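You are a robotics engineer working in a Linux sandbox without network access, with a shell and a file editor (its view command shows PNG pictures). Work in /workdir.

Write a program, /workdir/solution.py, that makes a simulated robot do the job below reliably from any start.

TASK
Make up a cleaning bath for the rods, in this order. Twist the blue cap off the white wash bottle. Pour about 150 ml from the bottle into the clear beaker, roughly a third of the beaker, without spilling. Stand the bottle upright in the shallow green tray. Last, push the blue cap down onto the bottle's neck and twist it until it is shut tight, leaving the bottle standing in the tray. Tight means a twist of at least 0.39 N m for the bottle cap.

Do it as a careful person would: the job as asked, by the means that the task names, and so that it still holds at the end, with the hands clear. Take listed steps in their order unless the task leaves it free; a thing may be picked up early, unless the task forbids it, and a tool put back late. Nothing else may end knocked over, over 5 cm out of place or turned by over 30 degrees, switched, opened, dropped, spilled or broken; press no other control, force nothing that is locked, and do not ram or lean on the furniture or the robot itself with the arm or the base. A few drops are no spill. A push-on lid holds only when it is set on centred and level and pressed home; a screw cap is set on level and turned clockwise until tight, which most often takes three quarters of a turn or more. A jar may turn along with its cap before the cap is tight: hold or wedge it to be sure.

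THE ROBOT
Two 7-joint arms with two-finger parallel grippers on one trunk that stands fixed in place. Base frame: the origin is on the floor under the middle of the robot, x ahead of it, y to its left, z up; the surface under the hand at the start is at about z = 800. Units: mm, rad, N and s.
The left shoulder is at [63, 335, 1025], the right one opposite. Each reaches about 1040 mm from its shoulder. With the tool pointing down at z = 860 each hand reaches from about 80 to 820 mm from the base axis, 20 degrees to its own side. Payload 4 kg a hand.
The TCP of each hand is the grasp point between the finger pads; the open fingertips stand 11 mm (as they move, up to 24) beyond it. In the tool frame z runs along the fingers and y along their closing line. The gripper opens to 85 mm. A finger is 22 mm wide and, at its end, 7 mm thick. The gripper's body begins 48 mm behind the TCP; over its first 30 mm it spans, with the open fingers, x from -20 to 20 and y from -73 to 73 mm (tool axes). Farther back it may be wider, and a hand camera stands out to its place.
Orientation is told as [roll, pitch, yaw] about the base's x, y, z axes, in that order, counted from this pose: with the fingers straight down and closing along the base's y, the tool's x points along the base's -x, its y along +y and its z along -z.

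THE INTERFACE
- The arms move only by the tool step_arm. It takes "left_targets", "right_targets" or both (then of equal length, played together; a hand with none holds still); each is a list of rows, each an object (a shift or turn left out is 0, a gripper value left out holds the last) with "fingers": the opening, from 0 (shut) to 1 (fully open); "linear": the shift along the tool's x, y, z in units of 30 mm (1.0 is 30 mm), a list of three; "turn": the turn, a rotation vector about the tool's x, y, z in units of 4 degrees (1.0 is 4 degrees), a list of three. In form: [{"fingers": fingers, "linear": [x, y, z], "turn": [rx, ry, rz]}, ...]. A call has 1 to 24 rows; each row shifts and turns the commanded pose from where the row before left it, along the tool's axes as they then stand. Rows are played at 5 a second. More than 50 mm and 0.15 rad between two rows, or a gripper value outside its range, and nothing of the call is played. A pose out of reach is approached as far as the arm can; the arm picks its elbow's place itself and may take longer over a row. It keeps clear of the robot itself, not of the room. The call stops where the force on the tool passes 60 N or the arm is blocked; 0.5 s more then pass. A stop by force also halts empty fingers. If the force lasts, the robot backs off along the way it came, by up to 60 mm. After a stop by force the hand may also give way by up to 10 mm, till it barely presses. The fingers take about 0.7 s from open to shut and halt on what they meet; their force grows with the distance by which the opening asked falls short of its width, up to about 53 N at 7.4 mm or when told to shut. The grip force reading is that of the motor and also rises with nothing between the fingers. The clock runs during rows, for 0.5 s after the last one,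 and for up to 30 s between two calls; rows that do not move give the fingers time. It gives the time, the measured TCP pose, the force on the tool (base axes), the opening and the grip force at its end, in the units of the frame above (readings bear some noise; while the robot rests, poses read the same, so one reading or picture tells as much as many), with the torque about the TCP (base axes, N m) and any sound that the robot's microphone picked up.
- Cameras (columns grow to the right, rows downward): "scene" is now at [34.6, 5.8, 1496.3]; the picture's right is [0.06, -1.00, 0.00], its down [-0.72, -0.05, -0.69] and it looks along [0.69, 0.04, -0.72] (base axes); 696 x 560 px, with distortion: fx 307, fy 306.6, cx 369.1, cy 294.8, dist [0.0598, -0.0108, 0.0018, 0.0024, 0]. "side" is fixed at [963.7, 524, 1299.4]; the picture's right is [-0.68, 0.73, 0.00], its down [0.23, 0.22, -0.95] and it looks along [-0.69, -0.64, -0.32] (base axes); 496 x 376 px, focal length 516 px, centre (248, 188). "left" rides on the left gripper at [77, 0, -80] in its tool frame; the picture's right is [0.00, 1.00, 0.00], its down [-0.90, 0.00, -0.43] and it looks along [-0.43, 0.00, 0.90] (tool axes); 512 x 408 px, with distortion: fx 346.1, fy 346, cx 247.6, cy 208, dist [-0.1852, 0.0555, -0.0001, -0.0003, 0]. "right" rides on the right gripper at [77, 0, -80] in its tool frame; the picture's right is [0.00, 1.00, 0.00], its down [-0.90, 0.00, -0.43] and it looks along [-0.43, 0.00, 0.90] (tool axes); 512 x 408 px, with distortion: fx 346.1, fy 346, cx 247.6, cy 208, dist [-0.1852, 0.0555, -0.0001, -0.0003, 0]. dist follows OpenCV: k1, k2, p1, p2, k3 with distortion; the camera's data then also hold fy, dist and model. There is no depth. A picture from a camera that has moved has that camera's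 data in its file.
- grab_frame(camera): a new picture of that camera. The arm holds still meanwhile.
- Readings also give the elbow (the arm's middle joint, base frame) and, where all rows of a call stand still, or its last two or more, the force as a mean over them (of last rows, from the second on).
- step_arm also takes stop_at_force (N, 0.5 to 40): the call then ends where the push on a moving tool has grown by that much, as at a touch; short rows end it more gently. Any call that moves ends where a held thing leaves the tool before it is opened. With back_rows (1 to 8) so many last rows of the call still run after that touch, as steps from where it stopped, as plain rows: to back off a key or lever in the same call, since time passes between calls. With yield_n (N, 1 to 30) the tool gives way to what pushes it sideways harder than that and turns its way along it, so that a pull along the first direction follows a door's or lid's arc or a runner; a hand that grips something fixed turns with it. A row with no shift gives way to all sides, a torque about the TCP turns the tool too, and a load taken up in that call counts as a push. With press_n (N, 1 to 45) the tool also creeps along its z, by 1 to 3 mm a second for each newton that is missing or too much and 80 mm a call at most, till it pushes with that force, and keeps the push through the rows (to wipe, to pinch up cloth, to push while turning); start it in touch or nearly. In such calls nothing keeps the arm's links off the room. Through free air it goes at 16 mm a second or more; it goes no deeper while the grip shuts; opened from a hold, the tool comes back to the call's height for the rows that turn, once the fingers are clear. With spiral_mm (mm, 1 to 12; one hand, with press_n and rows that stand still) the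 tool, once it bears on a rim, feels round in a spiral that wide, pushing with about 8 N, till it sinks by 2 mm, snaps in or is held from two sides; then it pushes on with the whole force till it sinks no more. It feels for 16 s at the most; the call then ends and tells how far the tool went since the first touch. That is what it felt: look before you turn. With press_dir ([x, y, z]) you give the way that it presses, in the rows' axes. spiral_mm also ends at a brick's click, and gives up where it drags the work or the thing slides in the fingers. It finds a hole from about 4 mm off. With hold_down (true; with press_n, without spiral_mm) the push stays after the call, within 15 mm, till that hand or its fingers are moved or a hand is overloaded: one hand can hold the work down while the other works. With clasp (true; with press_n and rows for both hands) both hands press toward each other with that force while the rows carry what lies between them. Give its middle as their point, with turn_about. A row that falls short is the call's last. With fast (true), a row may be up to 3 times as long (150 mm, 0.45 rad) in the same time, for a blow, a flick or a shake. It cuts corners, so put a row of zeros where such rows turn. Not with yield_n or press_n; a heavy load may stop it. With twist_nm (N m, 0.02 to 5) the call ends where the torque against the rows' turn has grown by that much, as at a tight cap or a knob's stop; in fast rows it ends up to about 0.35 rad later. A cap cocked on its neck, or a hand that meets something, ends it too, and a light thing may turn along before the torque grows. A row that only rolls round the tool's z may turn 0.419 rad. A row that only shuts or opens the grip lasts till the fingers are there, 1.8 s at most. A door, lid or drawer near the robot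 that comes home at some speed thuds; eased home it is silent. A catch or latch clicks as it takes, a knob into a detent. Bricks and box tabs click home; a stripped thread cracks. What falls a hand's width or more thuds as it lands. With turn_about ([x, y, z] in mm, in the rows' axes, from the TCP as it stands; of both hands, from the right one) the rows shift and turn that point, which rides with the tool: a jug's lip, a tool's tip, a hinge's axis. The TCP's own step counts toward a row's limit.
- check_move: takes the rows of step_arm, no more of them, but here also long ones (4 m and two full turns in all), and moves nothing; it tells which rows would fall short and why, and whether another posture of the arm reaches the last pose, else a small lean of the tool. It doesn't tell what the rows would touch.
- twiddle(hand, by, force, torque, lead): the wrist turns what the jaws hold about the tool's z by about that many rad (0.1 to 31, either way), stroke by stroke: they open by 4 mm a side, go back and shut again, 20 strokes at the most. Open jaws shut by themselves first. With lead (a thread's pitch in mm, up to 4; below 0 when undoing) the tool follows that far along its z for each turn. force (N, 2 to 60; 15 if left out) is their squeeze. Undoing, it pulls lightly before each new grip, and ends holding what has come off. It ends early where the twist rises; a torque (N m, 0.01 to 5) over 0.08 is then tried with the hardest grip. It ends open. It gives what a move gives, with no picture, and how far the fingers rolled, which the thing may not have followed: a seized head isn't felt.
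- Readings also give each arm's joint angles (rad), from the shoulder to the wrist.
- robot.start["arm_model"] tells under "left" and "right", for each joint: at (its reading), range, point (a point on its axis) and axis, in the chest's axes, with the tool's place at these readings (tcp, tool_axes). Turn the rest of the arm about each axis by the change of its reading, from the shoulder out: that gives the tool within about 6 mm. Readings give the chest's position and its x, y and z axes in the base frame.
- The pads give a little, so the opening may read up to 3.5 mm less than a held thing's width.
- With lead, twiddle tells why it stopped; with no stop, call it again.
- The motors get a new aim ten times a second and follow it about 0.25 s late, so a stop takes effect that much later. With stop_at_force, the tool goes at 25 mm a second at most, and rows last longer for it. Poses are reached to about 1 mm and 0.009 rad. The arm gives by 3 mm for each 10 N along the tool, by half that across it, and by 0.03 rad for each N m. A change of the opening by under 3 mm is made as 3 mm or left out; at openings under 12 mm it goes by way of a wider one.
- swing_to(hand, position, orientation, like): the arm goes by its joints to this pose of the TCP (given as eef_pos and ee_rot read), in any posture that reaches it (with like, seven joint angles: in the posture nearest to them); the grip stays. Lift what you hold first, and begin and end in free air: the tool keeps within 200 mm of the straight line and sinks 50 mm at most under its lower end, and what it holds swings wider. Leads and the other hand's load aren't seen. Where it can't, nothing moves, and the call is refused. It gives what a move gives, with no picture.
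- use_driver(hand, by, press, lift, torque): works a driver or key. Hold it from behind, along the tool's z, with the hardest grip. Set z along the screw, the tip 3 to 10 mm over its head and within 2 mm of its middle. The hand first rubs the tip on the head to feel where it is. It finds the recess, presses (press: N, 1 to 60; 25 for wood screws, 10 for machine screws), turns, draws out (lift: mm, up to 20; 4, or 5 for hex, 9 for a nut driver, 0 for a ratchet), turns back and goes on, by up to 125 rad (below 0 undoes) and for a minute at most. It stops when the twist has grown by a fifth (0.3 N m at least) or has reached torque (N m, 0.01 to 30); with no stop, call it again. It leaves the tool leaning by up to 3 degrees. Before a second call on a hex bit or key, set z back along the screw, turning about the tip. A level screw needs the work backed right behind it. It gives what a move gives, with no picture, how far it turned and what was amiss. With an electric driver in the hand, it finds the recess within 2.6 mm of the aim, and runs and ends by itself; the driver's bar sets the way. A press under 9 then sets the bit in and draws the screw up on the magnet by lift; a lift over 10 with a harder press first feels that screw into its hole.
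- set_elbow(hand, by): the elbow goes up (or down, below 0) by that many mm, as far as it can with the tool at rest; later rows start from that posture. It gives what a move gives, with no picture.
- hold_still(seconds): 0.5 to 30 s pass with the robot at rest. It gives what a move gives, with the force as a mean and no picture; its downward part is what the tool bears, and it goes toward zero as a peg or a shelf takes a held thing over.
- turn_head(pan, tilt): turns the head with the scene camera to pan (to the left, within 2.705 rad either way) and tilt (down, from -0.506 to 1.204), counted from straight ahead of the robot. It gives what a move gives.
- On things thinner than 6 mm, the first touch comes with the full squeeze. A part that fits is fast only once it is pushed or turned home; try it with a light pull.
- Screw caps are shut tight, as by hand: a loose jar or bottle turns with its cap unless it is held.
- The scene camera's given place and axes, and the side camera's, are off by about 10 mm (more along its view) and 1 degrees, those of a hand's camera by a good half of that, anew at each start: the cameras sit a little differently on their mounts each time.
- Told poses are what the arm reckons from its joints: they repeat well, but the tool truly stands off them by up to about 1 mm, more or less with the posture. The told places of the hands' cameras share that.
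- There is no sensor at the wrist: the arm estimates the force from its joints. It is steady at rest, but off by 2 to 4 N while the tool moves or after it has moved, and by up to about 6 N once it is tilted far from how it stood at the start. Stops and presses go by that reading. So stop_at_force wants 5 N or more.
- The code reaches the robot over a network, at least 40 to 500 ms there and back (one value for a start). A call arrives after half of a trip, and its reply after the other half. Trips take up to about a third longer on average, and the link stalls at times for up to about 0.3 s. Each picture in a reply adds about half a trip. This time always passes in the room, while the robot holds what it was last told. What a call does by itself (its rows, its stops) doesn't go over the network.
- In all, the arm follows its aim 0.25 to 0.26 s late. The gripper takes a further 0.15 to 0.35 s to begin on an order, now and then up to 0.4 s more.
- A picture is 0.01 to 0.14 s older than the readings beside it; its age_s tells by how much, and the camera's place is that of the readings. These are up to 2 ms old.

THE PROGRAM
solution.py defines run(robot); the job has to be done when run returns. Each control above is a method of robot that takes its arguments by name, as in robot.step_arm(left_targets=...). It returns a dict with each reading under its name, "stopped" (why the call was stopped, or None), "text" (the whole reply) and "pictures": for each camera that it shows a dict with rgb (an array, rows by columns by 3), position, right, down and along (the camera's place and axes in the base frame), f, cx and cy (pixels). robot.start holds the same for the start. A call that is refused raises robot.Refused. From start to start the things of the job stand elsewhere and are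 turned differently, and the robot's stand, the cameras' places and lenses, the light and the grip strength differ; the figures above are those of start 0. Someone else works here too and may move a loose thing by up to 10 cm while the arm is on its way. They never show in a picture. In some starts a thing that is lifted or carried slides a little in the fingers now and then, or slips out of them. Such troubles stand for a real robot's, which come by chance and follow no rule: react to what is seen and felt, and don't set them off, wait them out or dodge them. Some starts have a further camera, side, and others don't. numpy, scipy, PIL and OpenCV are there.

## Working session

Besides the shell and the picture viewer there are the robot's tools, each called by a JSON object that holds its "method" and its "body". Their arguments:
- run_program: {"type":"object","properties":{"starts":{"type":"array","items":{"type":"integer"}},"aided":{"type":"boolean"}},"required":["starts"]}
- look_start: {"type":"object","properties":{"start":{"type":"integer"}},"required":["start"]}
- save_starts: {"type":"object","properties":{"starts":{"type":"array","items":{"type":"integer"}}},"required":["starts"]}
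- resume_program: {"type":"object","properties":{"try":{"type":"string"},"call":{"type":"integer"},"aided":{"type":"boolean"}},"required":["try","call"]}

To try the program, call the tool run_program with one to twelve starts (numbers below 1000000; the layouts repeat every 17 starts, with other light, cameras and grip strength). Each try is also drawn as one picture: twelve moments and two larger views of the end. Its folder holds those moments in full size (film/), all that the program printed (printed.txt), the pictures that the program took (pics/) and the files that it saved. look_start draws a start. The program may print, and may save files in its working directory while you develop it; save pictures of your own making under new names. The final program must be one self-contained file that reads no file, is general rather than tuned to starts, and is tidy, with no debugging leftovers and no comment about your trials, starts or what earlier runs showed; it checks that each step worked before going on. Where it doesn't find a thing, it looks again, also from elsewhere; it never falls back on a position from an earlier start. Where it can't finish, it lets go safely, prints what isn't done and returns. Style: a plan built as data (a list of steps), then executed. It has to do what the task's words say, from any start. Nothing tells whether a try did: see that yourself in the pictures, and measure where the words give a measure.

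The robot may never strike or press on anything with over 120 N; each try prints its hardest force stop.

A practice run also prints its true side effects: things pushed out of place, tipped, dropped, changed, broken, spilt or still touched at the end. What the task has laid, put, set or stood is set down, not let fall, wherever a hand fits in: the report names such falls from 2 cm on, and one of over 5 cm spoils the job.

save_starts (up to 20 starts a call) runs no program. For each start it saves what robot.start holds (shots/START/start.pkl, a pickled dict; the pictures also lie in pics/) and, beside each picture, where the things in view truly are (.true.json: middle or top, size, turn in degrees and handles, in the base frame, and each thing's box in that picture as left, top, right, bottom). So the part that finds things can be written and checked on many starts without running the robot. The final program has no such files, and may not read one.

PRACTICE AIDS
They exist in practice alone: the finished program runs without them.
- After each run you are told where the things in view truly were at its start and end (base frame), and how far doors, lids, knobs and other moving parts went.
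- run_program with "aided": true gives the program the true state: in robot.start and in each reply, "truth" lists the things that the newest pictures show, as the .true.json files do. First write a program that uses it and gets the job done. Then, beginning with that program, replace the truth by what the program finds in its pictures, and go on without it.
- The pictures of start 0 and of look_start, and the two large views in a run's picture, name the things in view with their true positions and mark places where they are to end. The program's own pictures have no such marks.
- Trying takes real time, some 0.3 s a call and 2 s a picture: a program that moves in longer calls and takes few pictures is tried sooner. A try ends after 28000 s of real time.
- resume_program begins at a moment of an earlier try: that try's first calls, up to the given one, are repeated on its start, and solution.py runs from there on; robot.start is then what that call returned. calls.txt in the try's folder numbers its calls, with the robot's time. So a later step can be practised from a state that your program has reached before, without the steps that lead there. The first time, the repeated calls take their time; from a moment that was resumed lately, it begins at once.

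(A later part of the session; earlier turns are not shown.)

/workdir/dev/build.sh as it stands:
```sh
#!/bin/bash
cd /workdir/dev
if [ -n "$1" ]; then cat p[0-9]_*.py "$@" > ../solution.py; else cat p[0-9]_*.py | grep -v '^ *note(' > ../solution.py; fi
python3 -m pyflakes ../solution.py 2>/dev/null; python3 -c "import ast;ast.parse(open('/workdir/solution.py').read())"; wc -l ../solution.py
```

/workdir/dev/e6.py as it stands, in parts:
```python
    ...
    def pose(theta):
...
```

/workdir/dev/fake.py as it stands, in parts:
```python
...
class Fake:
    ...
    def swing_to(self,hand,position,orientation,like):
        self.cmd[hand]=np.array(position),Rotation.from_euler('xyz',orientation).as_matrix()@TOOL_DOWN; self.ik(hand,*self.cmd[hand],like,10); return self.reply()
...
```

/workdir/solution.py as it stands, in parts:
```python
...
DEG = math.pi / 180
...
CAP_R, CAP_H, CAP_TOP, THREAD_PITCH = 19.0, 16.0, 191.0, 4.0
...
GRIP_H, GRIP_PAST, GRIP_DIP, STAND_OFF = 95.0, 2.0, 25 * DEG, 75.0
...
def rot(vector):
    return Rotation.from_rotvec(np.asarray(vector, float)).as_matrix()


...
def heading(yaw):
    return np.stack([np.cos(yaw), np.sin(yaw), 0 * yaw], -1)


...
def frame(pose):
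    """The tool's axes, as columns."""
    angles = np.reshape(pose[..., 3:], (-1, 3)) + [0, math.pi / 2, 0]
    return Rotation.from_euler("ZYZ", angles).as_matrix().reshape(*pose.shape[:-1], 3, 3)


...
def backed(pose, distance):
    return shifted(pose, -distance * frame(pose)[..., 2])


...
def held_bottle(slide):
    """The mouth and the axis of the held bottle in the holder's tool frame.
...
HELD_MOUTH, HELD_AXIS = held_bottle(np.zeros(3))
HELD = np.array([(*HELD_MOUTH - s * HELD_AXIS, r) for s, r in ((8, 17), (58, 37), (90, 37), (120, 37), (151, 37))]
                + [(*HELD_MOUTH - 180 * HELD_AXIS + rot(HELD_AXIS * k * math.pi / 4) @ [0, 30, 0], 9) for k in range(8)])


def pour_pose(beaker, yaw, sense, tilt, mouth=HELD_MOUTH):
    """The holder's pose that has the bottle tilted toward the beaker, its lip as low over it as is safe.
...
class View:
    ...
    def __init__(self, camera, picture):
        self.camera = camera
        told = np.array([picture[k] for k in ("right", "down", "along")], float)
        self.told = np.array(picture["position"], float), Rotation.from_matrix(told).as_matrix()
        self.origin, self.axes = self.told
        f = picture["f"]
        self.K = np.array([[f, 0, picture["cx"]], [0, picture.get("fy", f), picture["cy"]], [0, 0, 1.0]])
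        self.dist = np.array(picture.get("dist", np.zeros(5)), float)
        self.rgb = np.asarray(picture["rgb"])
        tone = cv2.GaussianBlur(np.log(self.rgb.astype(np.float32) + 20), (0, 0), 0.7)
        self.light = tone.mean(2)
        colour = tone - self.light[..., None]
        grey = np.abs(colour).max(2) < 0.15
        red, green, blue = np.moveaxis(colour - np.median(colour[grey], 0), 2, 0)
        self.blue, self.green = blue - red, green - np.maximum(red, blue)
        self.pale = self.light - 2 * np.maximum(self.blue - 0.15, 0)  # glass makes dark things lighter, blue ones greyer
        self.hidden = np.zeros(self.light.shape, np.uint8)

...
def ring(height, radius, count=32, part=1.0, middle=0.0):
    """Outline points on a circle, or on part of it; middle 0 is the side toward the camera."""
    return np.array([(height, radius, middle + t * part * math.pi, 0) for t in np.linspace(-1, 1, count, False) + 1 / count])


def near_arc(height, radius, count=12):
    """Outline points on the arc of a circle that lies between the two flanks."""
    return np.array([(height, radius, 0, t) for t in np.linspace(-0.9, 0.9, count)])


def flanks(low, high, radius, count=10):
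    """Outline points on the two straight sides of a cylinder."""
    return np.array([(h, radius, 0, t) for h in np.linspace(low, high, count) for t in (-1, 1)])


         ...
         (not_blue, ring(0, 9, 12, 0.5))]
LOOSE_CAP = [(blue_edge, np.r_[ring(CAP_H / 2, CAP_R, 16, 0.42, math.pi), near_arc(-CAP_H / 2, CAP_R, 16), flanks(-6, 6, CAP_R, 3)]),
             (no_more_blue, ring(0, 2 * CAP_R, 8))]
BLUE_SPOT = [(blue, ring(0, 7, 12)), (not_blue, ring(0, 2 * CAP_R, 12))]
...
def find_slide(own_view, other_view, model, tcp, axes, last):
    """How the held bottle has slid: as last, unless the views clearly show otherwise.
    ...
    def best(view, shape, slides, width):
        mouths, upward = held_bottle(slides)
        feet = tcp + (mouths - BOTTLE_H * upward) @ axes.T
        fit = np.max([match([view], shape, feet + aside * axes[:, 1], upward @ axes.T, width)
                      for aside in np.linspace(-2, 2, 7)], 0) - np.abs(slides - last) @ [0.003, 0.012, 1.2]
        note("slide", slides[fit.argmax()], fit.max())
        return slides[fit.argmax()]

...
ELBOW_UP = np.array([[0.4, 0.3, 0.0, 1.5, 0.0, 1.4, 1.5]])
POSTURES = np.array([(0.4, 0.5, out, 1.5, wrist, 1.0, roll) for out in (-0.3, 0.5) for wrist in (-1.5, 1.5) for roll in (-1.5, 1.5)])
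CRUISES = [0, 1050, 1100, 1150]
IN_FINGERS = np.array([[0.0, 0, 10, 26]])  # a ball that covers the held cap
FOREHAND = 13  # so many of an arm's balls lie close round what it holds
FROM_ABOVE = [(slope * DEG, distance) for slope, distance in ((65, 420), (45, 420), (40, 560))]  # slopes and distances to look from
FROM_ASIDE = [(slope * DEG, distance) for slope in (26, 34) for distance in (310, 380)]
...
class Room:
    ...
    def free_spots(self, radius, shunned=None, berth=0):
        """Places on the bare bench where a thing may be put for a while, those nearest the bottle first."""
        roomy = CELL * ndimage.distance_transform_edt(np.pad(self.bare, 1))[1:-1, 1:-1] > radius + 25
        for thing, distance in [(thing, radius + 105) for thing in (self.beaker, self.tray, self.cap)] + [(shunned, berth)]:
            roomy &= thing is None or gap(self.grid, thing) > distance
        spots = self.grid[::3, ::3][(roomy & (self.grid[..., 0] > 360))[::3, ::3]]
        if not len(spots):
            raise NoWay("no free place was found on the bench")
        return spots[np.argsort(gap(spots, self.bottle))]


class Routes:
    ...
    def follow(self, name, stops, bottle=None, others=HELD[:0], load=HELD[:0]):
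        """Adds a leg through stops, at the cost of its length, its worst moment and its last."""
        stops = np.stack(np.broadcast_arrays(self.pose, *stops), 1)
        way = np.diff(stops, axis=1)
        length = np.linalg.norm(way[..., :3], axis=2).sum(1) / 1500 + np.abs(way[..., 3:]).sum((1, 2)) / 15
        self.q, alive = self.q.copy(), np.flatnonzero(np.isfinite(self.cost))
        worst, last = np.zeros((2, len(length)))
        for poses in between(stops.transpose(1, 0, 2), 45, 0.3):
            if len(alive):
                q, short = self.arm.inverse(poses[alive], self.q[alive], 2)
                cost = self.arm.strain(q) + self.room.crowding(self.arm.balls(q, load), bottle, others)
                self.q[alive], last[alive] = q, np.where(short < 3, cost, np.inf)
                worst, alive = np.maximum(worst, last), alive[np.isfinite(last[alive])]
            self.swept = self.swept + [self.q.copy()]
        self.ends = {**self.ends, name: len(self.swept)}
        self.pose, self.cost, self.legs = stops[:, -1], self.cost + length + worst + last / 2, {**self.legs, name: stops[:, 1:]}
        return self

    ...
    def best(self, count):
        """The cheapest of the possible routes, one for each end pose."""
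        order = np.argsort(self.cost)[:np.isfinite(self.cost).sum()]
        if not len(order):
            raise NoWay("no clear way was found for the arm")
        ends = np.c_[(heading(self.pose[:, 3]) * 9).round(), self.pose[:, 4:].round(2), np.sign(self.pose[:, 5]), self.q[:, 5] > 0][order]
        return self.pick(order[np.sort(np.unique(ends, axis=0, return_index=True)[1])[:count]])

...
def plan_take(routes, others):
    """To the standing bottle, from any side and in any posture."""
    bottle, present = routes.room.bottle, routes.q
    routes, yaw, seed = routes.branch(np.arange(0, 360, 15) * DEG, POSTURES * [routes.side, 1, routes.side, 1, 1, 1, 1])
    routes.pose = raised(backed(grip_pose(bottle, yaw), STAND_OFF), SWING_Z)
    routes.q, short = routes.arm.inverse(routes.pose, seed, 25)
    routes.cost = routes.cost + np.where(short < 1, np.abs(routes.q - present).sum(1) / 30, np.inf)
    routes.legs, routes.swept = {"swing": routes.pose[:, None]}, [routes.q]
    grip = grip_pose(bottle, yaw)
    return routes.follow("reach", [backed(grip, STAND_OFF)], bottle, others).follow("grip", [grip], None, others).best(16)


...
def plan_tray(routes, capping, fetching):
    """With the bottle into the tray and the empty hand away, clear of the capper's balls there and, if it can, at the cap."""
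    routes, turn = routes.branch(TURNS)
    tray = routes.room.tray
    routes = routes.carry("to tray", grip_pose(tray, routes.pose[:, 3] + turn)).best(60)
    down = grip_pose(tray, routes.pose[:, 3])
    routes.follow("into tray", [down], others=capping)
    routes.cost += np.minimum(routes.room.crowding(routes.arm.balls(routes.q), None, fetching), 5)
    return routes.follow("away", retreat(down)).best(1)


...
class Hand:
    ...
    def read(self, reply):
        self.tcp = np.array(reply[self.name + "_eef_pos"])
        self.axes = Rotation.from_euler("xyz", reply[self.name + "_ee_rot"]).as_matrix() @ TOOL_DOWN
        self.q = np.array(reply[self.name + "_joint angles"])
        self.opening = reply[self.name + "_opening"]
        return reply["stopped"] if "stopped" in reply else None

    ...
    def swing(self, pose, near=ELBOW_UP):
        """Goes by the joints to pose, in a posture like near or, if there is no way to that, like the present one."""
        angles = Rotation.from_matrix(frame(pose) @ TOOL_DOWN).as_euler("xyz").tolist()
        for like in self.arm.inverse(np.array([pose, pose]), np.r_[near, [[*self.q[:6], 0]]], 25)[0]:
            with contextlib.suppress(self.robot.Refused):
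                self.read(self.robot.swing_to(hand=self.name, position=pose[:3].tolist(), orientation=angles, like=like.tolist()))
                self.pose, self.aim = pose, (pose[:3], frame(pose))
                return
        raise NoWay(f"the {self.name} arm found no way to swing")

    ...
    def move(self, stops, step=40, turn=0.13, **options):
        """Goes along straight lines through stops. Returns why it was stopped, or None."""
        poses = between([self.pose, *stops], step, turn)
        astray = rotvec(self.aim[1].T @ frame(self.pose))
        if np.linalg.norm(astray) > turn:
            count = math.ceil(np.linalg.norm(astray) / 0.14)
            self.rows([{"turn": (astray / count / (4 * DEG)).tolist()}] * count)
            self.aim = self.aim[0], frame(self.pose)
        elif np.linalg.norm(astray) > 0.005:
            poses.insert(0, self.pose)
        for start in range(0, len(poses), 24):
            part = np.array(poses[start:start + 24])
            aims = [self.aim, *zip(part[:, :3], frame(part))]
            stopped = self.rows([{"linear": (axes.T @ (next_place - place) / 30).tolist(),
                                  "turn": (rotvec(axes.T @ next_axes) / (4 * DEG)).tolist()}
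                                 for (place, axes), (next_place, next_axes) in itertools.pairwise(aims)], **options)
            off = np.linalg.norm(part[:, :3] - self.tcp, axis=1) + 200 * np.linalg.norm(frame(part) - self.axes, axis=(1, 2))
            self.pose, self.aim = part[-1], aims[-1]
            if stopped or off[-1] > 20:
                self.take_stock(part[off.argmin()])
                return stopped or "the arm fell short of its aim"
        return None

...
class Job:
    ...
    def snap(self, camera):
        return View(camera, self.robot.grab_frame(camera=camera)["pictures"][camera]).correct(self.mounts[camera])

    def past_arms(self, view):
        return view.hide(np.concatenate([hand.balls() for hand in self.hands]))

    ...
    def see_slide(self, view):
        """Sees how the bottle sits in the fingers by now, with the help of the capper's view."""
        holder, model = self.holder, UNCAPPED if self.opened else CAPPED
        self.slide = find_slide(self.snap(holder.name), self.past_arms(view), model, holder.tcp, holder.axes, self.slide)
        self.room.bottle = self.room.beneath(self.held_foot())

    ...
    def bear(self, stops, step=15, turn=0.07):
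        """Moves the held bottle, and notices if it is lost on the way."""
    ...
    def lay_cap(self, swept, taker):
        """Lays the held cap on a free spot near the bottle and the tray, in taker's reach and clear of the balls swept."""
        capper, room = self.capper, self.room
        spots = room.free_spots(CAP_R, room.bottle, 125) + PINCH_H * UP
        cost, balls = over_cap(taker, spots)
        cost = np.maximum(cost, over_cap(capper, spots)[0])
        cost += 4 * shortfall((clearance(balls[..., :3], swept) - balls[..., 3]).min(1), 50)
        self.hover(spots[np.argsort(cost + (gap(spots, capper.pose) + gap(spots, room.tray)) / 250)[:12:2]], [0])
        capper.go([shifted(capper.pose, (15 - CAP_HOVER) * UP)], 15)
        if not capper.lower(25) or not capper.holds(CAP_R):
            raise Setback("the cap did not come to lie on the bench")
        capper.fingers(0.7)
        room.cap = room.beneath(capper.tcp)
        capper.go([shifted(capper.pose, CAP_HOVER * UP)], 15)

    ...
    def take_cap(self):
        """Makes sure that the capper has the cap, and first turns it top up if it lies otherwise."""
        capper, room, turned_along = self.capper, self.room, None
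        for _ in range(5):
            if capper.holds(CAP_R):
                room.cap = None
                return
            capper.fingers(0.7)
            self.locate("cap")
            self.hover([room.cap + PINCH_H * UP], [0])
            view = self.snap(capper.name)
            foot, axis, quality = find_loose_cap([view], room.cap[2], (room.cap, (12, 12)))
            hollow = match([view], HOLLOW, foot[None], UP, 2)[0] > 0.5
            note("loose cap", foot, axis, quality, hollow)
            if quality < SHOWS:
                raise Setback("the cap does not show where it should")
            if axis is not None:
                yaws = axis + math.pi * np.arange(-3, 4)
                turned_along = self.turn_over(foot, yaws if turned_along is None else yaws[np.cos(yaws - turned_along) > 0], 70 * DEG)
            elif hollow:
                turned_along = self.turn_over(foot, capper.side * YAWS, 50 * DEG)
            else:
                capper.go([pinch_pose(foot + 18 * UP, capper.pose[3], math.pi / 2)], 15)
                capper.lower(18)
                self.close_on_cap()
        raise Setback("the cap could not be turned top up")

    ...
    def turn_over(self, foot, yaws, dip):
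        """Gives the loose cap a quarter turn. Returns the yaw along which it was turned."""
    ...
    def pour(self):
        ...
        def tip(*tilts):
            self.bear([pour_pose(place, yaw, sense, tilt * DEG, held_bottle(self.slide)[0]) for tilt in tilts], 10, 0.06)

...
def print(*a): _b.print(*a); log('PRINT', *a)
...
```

View /workdir/pics/m.png

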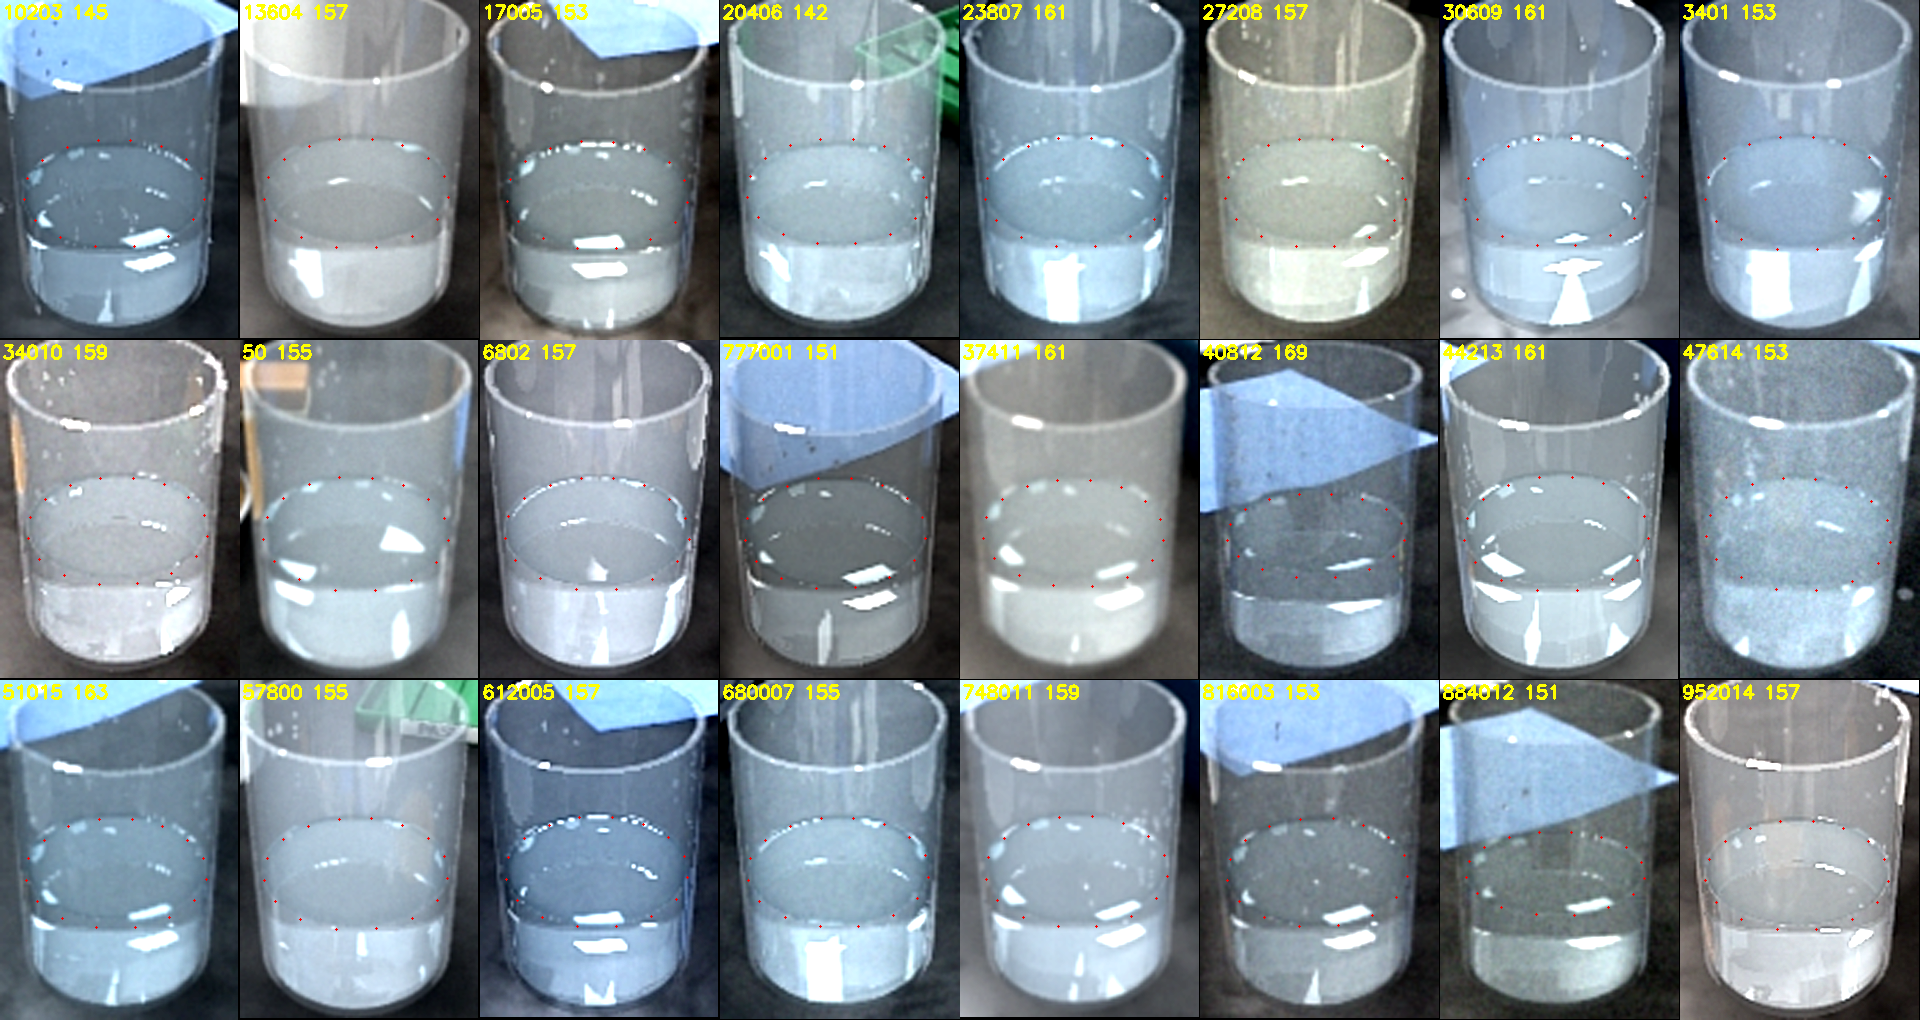

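```bash
cd /workdir/dev; python3 - <<'E'
import glob
R=[
("""HELD = np.array([(*HELD_MOUTH - s * HELD_AXIS, r) for s, r in ((8, 17), (58, 37), (90, 37), (120, 37), (151, 37))]
                + [(*HELD_MOUTH - 180 * HELD_AXIS + rot(HELD_AXIS * k * math.pi / 4) @ [0, 30, 0], 9) for k in range(8)])""",
"""HELD = np.array([(*HELD_MOUTH - s * HELD_AXIS, r) for s, r in ((8, 17), (58, 37), (90, 37), (120, 37), (151, 37))]
                + [(*HELD_MOUTH - 180 * HELD_AXIS + rot(HELD_AXIS * k * math.pi / 4) @ [0, 30, 0], 9)
                   for k in range(8)])"""),
("""        self.pale = self.light - 2 * np.maximum(self.blue - 0.15, 0)  # glass makes dark things lighter, blue ones greyer""",
"""        self.pale = self.light - 2 * np.maximum(self.blue - 0.15, 0)  # glass lightens what is dark, greys what is blue"""),
("""    return np.array([(height, radius, middle + t * part * math.pi, 0) for t in np.linspace(-1, 1, count, False) + 1 / count])""",
"""    shares = np.linspace(-1, 1, count, False) + 1 / count
    return np.array([(height, radius, middle + t * part * math.pi, 0) for t in shares])"""),
("""LOOSE_CAP = [(blue_edge, np.r_[ring(CAP_H / 2, CAP_R, 16, 0.42, math.pi), near_arc(-CAP_H / 2, CAP_R, 16), flanks(-6, 6, CAP_R, 3)]),""",
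"""LOOSE_CAP = [(blue_edge, np.r_[ring(CAP_H / 2, CAP_R, 16, 0.42, math.pi), near_arc(-CAP_H / 2, CAP_R, 16),
                               flanks(-6, 6, CAP_R, 3)]),"""),
("""POSTURES = np.array([(0.4, 0.5, out, 1.5, wrist, 1.0, roll) for out in (-0.3, 0.5) for wrist in (-1.5, 1.5) for roll in (-1.5, 1.5)])""",
"""POSTURES = np.array([(0.4, 0.5, out, 1.5, wrist, 1.0, roll)
                     for out in (-0.3, 0.5) for wrist in (-1.5, 1.5) for roll in (-1.5, 1.5)])"""),
("""FROM_ABOVE = [(slope * DEG, distance) for slope, distance in ((65, 420), (45, 420), (40, 560))]  # slopes and distances to look from""",
"""
# Slopes and distances to look from.
FROM_ABOVE = [(slope * DEG, distance) for slope, distance in ((65, 420), (45, 420), (40, 560))]"""),
("""        for thing, distance in [(thing, radius + 105) for thing in (self.beaker, self.tray, self.cap)] + [(shunned, berth)]:
""","""        berths = [(thing, radius + 105) for thing in (self.beaker, self.tray, self.cap)] + [(shunned, berth)]
        for thing, distance in berths:
"""),
("""        self.ends = {**self.ends, name: len(self.swept)}
        self.pose, self.cost, self.legs = stops[:, -1], self.cost + length + worst + last / 2, {**self.legs, name: stops[:, 1:]}""",
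"""        self.legs, self.ends = {**self.legs, name: stops[:, 1:]}, {**self.ends, name: len(self.swept)}
        self.pose, self.cost = stops[:, -1], self.cost + length + worst + last / 2"""),
("""        ends = np.c_[(heading(self.pose[:, 3]) * 9).round(), self.pose[:, 4:].round(2), np.sign(self.pose[:, 5]), self.q[:, 5] > 0][order]""",
"""        ends = np.c_[(heading(self.pose[:, 3]) * 9).round(), self.pose[:, 4:].round(2),
                     np.sign(self.pose[:, 5]), self.q[:, 5] > 0][order]"""),
("""    return routes.follow("reach", [backed(grip, STAND_OFF)], bottle, others).follow("grip", [grip], None, others).best(16)""",
"""    routes.follow("reach", [backed(grip, STAND_OFF)], bottle, others)
    return routes.follow("grip", [grip], None, others).best(16)"""),
('''    """With the bottle into the tray and the empty hand away, clear of the capper's balls there and, if it can, at the cap."""''',
'''    """With the bottle into the tray, and the empty hand away.

    It keeps clear of the capper's balls over the tray (capping) and, if it can, at the loose cap (fetching)."""'''),
("""                self.read(self.robot.swing_to(hand=self.name, position=pose[:3].tolist(), orientation=angles, like=like.tolist()))""",
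"""                self.read(self.robot.swing_to(
                    hand=self.name, position=pose[:3].tolist(), orientation=angles, like=like.tolist()))"""),
("""            off = np.linalg.norm(part[:, :3] - self.tcp, axis=1) + 200 * np.linalg.norm(frame(part) - self.axes, axis=(1, 2))""",
"""            off = np.linalg.norm(part[:, :3] - self.tcp, axis=1)
            off += 200 * np.linalg.norm(frame(part) - self.axes, axis=(1, 2))"""),
("""        self.slide = find_slide(self.snap(holder.name), self.past_arms(view), model, holder.tcp, holder.axes, self.slide)""",
"""        views = self.snap(holder.name), self.past_arms(view)
        self.slide = find_slide(*views, model, holder.tcp, holder.axes, self.slide)"""),
('''"""Lays the held cap on a free spot near the bottle and the tray, in taker's reach and clear of the balls swept."""''',
'''"""Lays the held cap on a free spot near the bottle and the tray, in taker's reach and clear of swept."""'''),
("""                turned_along = self.turn_over(foot, yaws if turned_along is None else yaws[np.cos(yaws - turned_along) > 0], 70 * DEG)""",
"""                if turned_along is not None:
                    yaws = yaws[np.cos(yaws - turned_along) > 0]
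                turned_along = self.turn_over(foot, yaws, 70 * DEG)"""),
("""            self.bear([pour_pose(place, yaw, sense, tilt * DEG, held_bottle(self.slide)[0]) for tilt in tilts], 10, 0.06)""",
"""            mouth, _ = held_bottle(self.slide)
            self.bear([pour_pose(place, yaw, sense, tilt * DEG, mouth) for tilt in tilts], 10, 0.06)"""),
]
F={f:open(f).read() for f in glob.glob('p[0-9]_*.py')}
for a,b in R:
    hit=[f for f in F if a in F[f]]
    assert len(hit)==1,a
    F[hit[0]]=F[hit[0]].replace(a,b)
for f,s in F.items(): open(f,'w').write(s)
E
./build.sh; awk 'length>120' ../solution.py; grep -n "open(\|truth\|note\|start [0-9]\|trial\b" ../solution.py; grep -n "#" ../solution.py | cut -c1-170; python3 - <<'E'
import ast,re
s=open('/workdir/solution.py').read(); t=ast.parse(s)
names=set()
for n in ast.walk(t):
    if isinstance(n,(ast.FunctionDef,ast.ClassDef)): names.add(n.name)
for n in t.body:
    if isinstance(n,ast.Assign):
        for x in ast.walk(n.targets[0]):
            if isinstance(x,ast.Name): names.add(x.id)
print('unused:',[n for n in names if len(re.findall(r'\b'+n+r'\b',s))<2])
E
```

```text
1606 ../solution.py
28:WORKPLACE = (560.0, 0.0), (350, 520)  # middle and half size of what the arms can work on
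31:# The things of the job.
34:BOTTLE_PROFILE = np.array([(0, 16.5), (14, 16.5), (16, 19), (20, 18.5), (52, 37), (188, 37)])  # from the mouth
37:ML_PER_DEGREE = 20.0  # what a bottle of this shape gives as it is tilted on, once it flows
41:# How the hands take them.
43:CAP_SINK = 4.0  # how far the cap's top lies beyond the TCP
44:CAP_HOVER = 62.0  # from this height over the cap's seat the camera sees the mouth past the held cap
45:FINGERTIP = np.array([11.0, 0.0, 22.5])  # its corner in the tool frame, with the cap between the fingers
46:PINCH_H = 24.5  # the TCP's height for taking the cap off the bench
47:CARRY = 35.0  # how high the bottle is carried
48:SWING_Z = 1110.0  # above this a hand swings clear of all that stands on the bench
49:MOST_SLIDE = np.array([18.0, 9.0, 0.12])  # beyond this the bottle is set down and taken anew
50:IN_TRAY = 20.0  # how far the bottle may stand from the tray's middle
51:LEAST_TURN = 2.5  # a cap that binds sooner is not on its thread
53:# The hand in the tool frame: its camera, and balls (x, y, z, radius) that cover it, the fingers' first.
70:# ---------------------------------------------------------------- geometry
165:# The same for a bottle just taken, and balls that cover it.
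250:# ---------------------------------------------------------------- pictures
270:        self.pale = self.light - 2 * np.maximum(self.blue - 0.15, 0)  # glass lightens what is dark, greys what is blue
373:# ---------------------------------------------------------------- finding things
375:SHOWS = 0.4  # the quality from which a thing counts as seen
376:SHOWS_WELL = 0.5  # the same where it was not expected, and for the cap, as other things are blue too
652:# ---------------------------------------------------------------- planning
654:YAWS = np.arange(-45, 361, 15) * DEG  # for the left hand; the right one's are mirrored
661:IN_FINGERS = np.array([[0.0, 0, 10, 26]])  # a ball that covers the held cap
662:FOREHAND = 13  # so many of an arm's balls lie close round what it holds
664:# Slopes and distances to look from.
884:# ---------------------------------------------------------------- the hands
993:# ---------------------------------------------------------------- the job
995:# The left hand's poses for looking the bench over; the last one is where it rests.
998:NEARBY = (150, 150)  # half size of the area searched for a thing that may have been moved
999:CAP_BERTH = 220.0  # from so far off the bottle is in no hand's way to the loose cap
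1000:DETOUR = 3.0  # what it costs the capper to go by way of its rest
1016:    # Looking.
1130:    # The bottle.
1278:    # The cap on the bottle.
1331:            # The cap hangs level and right over the mouth: what the camera makes of it otherwise is the camera's error.
1373:    # The loose cap.
1458:    # The pour.
1495:                # Nothing can be poured back, so a level that hardly seems to rise is not believed.
1504:    # The end, and setbacks.
unused: []
```

```bash
cd /workdir/dev; sed -i 's/\btrials\b/samples/g' p3_find.py; ./build.sh; awk 'length>120' ../solution.py; cp ../solution.py final_v1.py; (time python3 sim.py all 1) 2>&1 | tail -21
```

```text
1606 ../solution.py
0 1 ok 17s arms-6 beaker13 bottle-4 sight1.00 
1 1 ok 20s arms-6 beaker13 bottle-4 sight1.00 
2 1 ok 13s arms-5 beaker13 bottle-4 sight1.00 
3 1 FAIL 17s arms-7 beaker15 bottle-4 moved beaker [-78.   0.] | > 'pour': beaker has been moved | bottle slides | > 'pour': bottle has slid in fingers | > 'pour': right arm fell short of its aim | > 'pour': right arm fell short of its aim | > 'pour': right arm fell short of its aim | > 'pour': right arm fell short of its aim | > 'put bottle down': noway capper | > Not done: pour; stand; push ; twist cap tight; take hands 
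4 1 ok 17s arms-6 beaker13 bottle-4 sight1.00 
5 1 ok 18s arms-6 beaker13 bottle-4 sight1.00 
6 1 ok 13s arms-5 beaker13 bottle-4 sight1.00 
8 1 ok 13s arms-7 beaker4 bottle-4 sight1.00 
9 1 ok 14s arms-6 beaker13 bottle-4 sight1.00 
7 1 FAIL 37s arms19 beaker13 bottle-4 sight1.00 moved tray [ 71. -43.] | > 'stand': tray has been moved | > 'stand': noway arm | cap falls [296. 243. 800.] 2 | > 'stand': left held thing left tool | > 'lay cap aside': noway capper | > 'lay cap aside': noway capper | > 'share out work between hands': noway capper | > 'share out work between hands': noway capper | > 'share out work between hands': noway capper | > 'share out work between hands': noway capper | > 'share out work between hands': noway capper | > 'share out work between hands': noway capper | > Not done: share out work between hands; lay cap aside; sta
11 1 ok 18s arms-6 beaker13 bottle-4 sight1.00 
10 1 ok 23s arms-6 beaker13 bottle-4 sight1.00 
12 1 ok 21s arms-6 beaker13 bottle-4 sight1.00 
13 1 ok 22s arms-6 beaker13 bottle-4 sight1.00 
15 1 ok 16s arms-6 beaker13 bottle-4 sight1.00 
14 1 ok 19s arms-6 beaker13 bottle-4 sight1.00 
16 1 ok 27s arms-5 beaker13 bottle-4 sight1.00 

real	2m56.231s
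user	5m22.894s
sys	0m0.787s
```

```bash
cd /workdir/dev; cat t_short.py | head -50; sed -n '/^def one/,$p' sim.py | head -70
```

```text
import sys; a=sys.argv[1:]; sys.argv=['x']
exec(open('sim.py').read().split("if __name__")[0])
om=Hand.move
def mv(self,stops,*x,**k):
    p,q=self.pose,self.q; r=om(self,stops,*x,**k)
    if r and 'short' in r:
        import traceback; f=lambda p:(p/[1,1,1,DEG,DEG,DEG]).round().tolist()
        print([t.name for t in traceback.extract_stack()[3:-1]],self.name,f(p),q,'\n  ',[f(s) for s in stops],'\n  ->',f(self.pose),self.q)
    return r
Hand.move=mv
oa=attempt
def attempt(job,name,action):
    def act(j):
        try: action(j)
        except NoWay:
            import traceback; print('  NOWAY',[f'{t.name}:{t.lineno}' for t in traceback.extract_tb(sys.exc_info()[2])[1:]],'holder',j.holder.name,j.holder.pose[:3].round(),'capper',j.capper.pose[:3].round(),'b',j.room.bottle[:2].round(),'bk',j.room.beaker[:2].round(),'t',j.room.tray[:2].round(),'cap',j.room.cap); raise
    return oa(job,name,act)
trial(int(a[0]),int(a[1]),a[2].split(',') if a[2:] else None)
```

```bash
cd /workdir/dev; python3 t_short.py 3 1 2>&1 | cut -c1-330 | tail -40
```

```text
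['attempt', 'attempt', 'act', 'recover', 'rise', 'go'] right [535.0, 37.0, 1179.0, -300.0, 78.0, 0.0] [ 0.79  0.64  0.57  0.58 -0.48  1.79 -2.59] 
   [[535.0, 37.0, 1179.0, -300.0, 90.0, 0.0], [535.0, 37.0, 1179.0, -283.0, 90.0, 0.0]] 
  -> [590.0, 41.0, 1120.0, -293.0, 84.0, 0.0] [ 0.58  0.97  0.69  0.03 -0.79  2.04 -2.59]
['attempt', 'attempt', 'act', 'recover', 'go'] right [590.0, 41.0, 1120.0, -293.0, 84.0, 0.0] [ 0.57  0.95  0.87  0.03 -0.97  2.04 -2.59] 
   [[590.0, 41.0, 1120.0, -293.0, 84.0, 0.0]] 
  -> [593.0, 36.0, 1140.0, -294.0, 84.0, 0.0] [ 0.59  0.94  0.96  0.03 -1.02  2.04 -2.58]
['attempt', 'attempt', 'act', 'recover', 'go'] right [593.0, 36.0, 1140.0, -294.0, 84.0, 0.0] [ 0.6   0.91  1.18  0.03 -1.23  2.04 -2.57] 
   [[593.0, 36.0, 1140.0, -294.0, 84.0, 0.0]] 
  -> [600.0, 25.0, 1154.0, -297.0, 84.0, 0.0] [ 0.56  0.92  1.27  0.03 -1.36  2.04 -2.63]
['attempt', 'attempt', 'act', 'recover', 'go'] right [600.0, 25.0, 1154.0, -297.0, 84.0, 0.0] [ 0.57  0.89  1.57  0.03 -1.67  2.04 -2.64] 
   [[600.0, 25.0, 1154.0, -297.0, 84.0, 0.0]] 
  -> [609.0, -0.0, 1190.0, -304.0, 84.0, 0.0] [ 0.51  0.87  1.68  0.03 -1.82  2.04 -2.72]
  NOWAY ['put_bottle_down:584', 'back_off:274', 'watch:120', 'steer:88'] holder left [511.  52. 930.] capper [ 609.   -0. 1190.] b [515.  59.] bk [578. 111.] t [ 562. -112.] cap [ 660. -430.  800.]
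3 1 FAIL 15s arms-7 beaker15 bottle-4 moved beaker [-78.   0.] | > 'pour': beaker has been moved | bottle slides | > 'pour': bottle has slid in fingers | > 'pour': right arm fell short of its aim | > 'pour': right arm fell short of its aim | > 'pour': right arm fell short of its aim | > 'pour': right arm fell short of its aim | 
```

```bash
cd /workdir; ls; ls dev; cat dev/build.sh; wc -l dev/p*.py solution.py
```

```text
dev
lg
pic
pics
runs
shots
sl
solution.py
start0
tab.py
build.sh
cam.py
d_beaker.py
devhook.py
e1.py
e2.py
e3.py
e4.py
e5.py
e6.py
e7.py
e8.py
exp_base.py
fake.py
final_v1.py
kin.py
lv.py
maps.pkl
mont.py
mounts.pkl
off.py
p0_head.py
p1_geom.py
p2_view.py
p3_find.bak2
p3_find.py
p4_plan.bak1
p4_plan.py
p5_hand.bak1
p5_hand.py
p6_job.bak1
p6_job.py
pours.pkl
sim.py
t1.py
t10.py
t11.py
t12.py
t13.py
t14.py
t15.py
t16.py
t17.py
t18.py
t19.py
t2.py
t20.py
t21.py
t22.py
t23.py
t24.py
t25.py
t26.py
t27.py
t28.py
t29.py
t3.py
t30.py
t31.py
t32.py
t33.py
t34.py
t35.py
t36.py
t37.py
t38.py
t39.py
t4.py
t40.py
t41.py
t5.py
t6.py
t7.py
t8.py
t9.py
t_bk.py
t_bk2.py
t_cal.py
t_ds.py
t_look.py
t_lv.py
t_lv2.py
t_lv3.py
t_lv4.py
t_lv5.py
t_moves.py
t_moves2.py
t_nan.py
t_reach.py
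t_short.py
u.py
x1.py
#!/bin/bash
cd /workdir/dev
if [ -n "$1" ]; then cat p[0-9]_*.py "$@" > ../solution.py; else cat p[0-9]_*.py | grep -v '^ *note(' > ../solution.py; fi
python3 -m pyflakes ../solution.py 2>/dev/null; python3 -c "import ast;ast.parse(open('/workdir/solution.py').read())"; wc -l ../solution.py
    69 dev/p0_head.py
   180 dev/p1_geom.py
   123 dev/p2_view.py
   281 dev/p3_find.py
   232 dev/p4_plan.py
   107 dev/p5_hand.py
   631 dev/p6_job.py
  1606 solution.py
  3229 total
```

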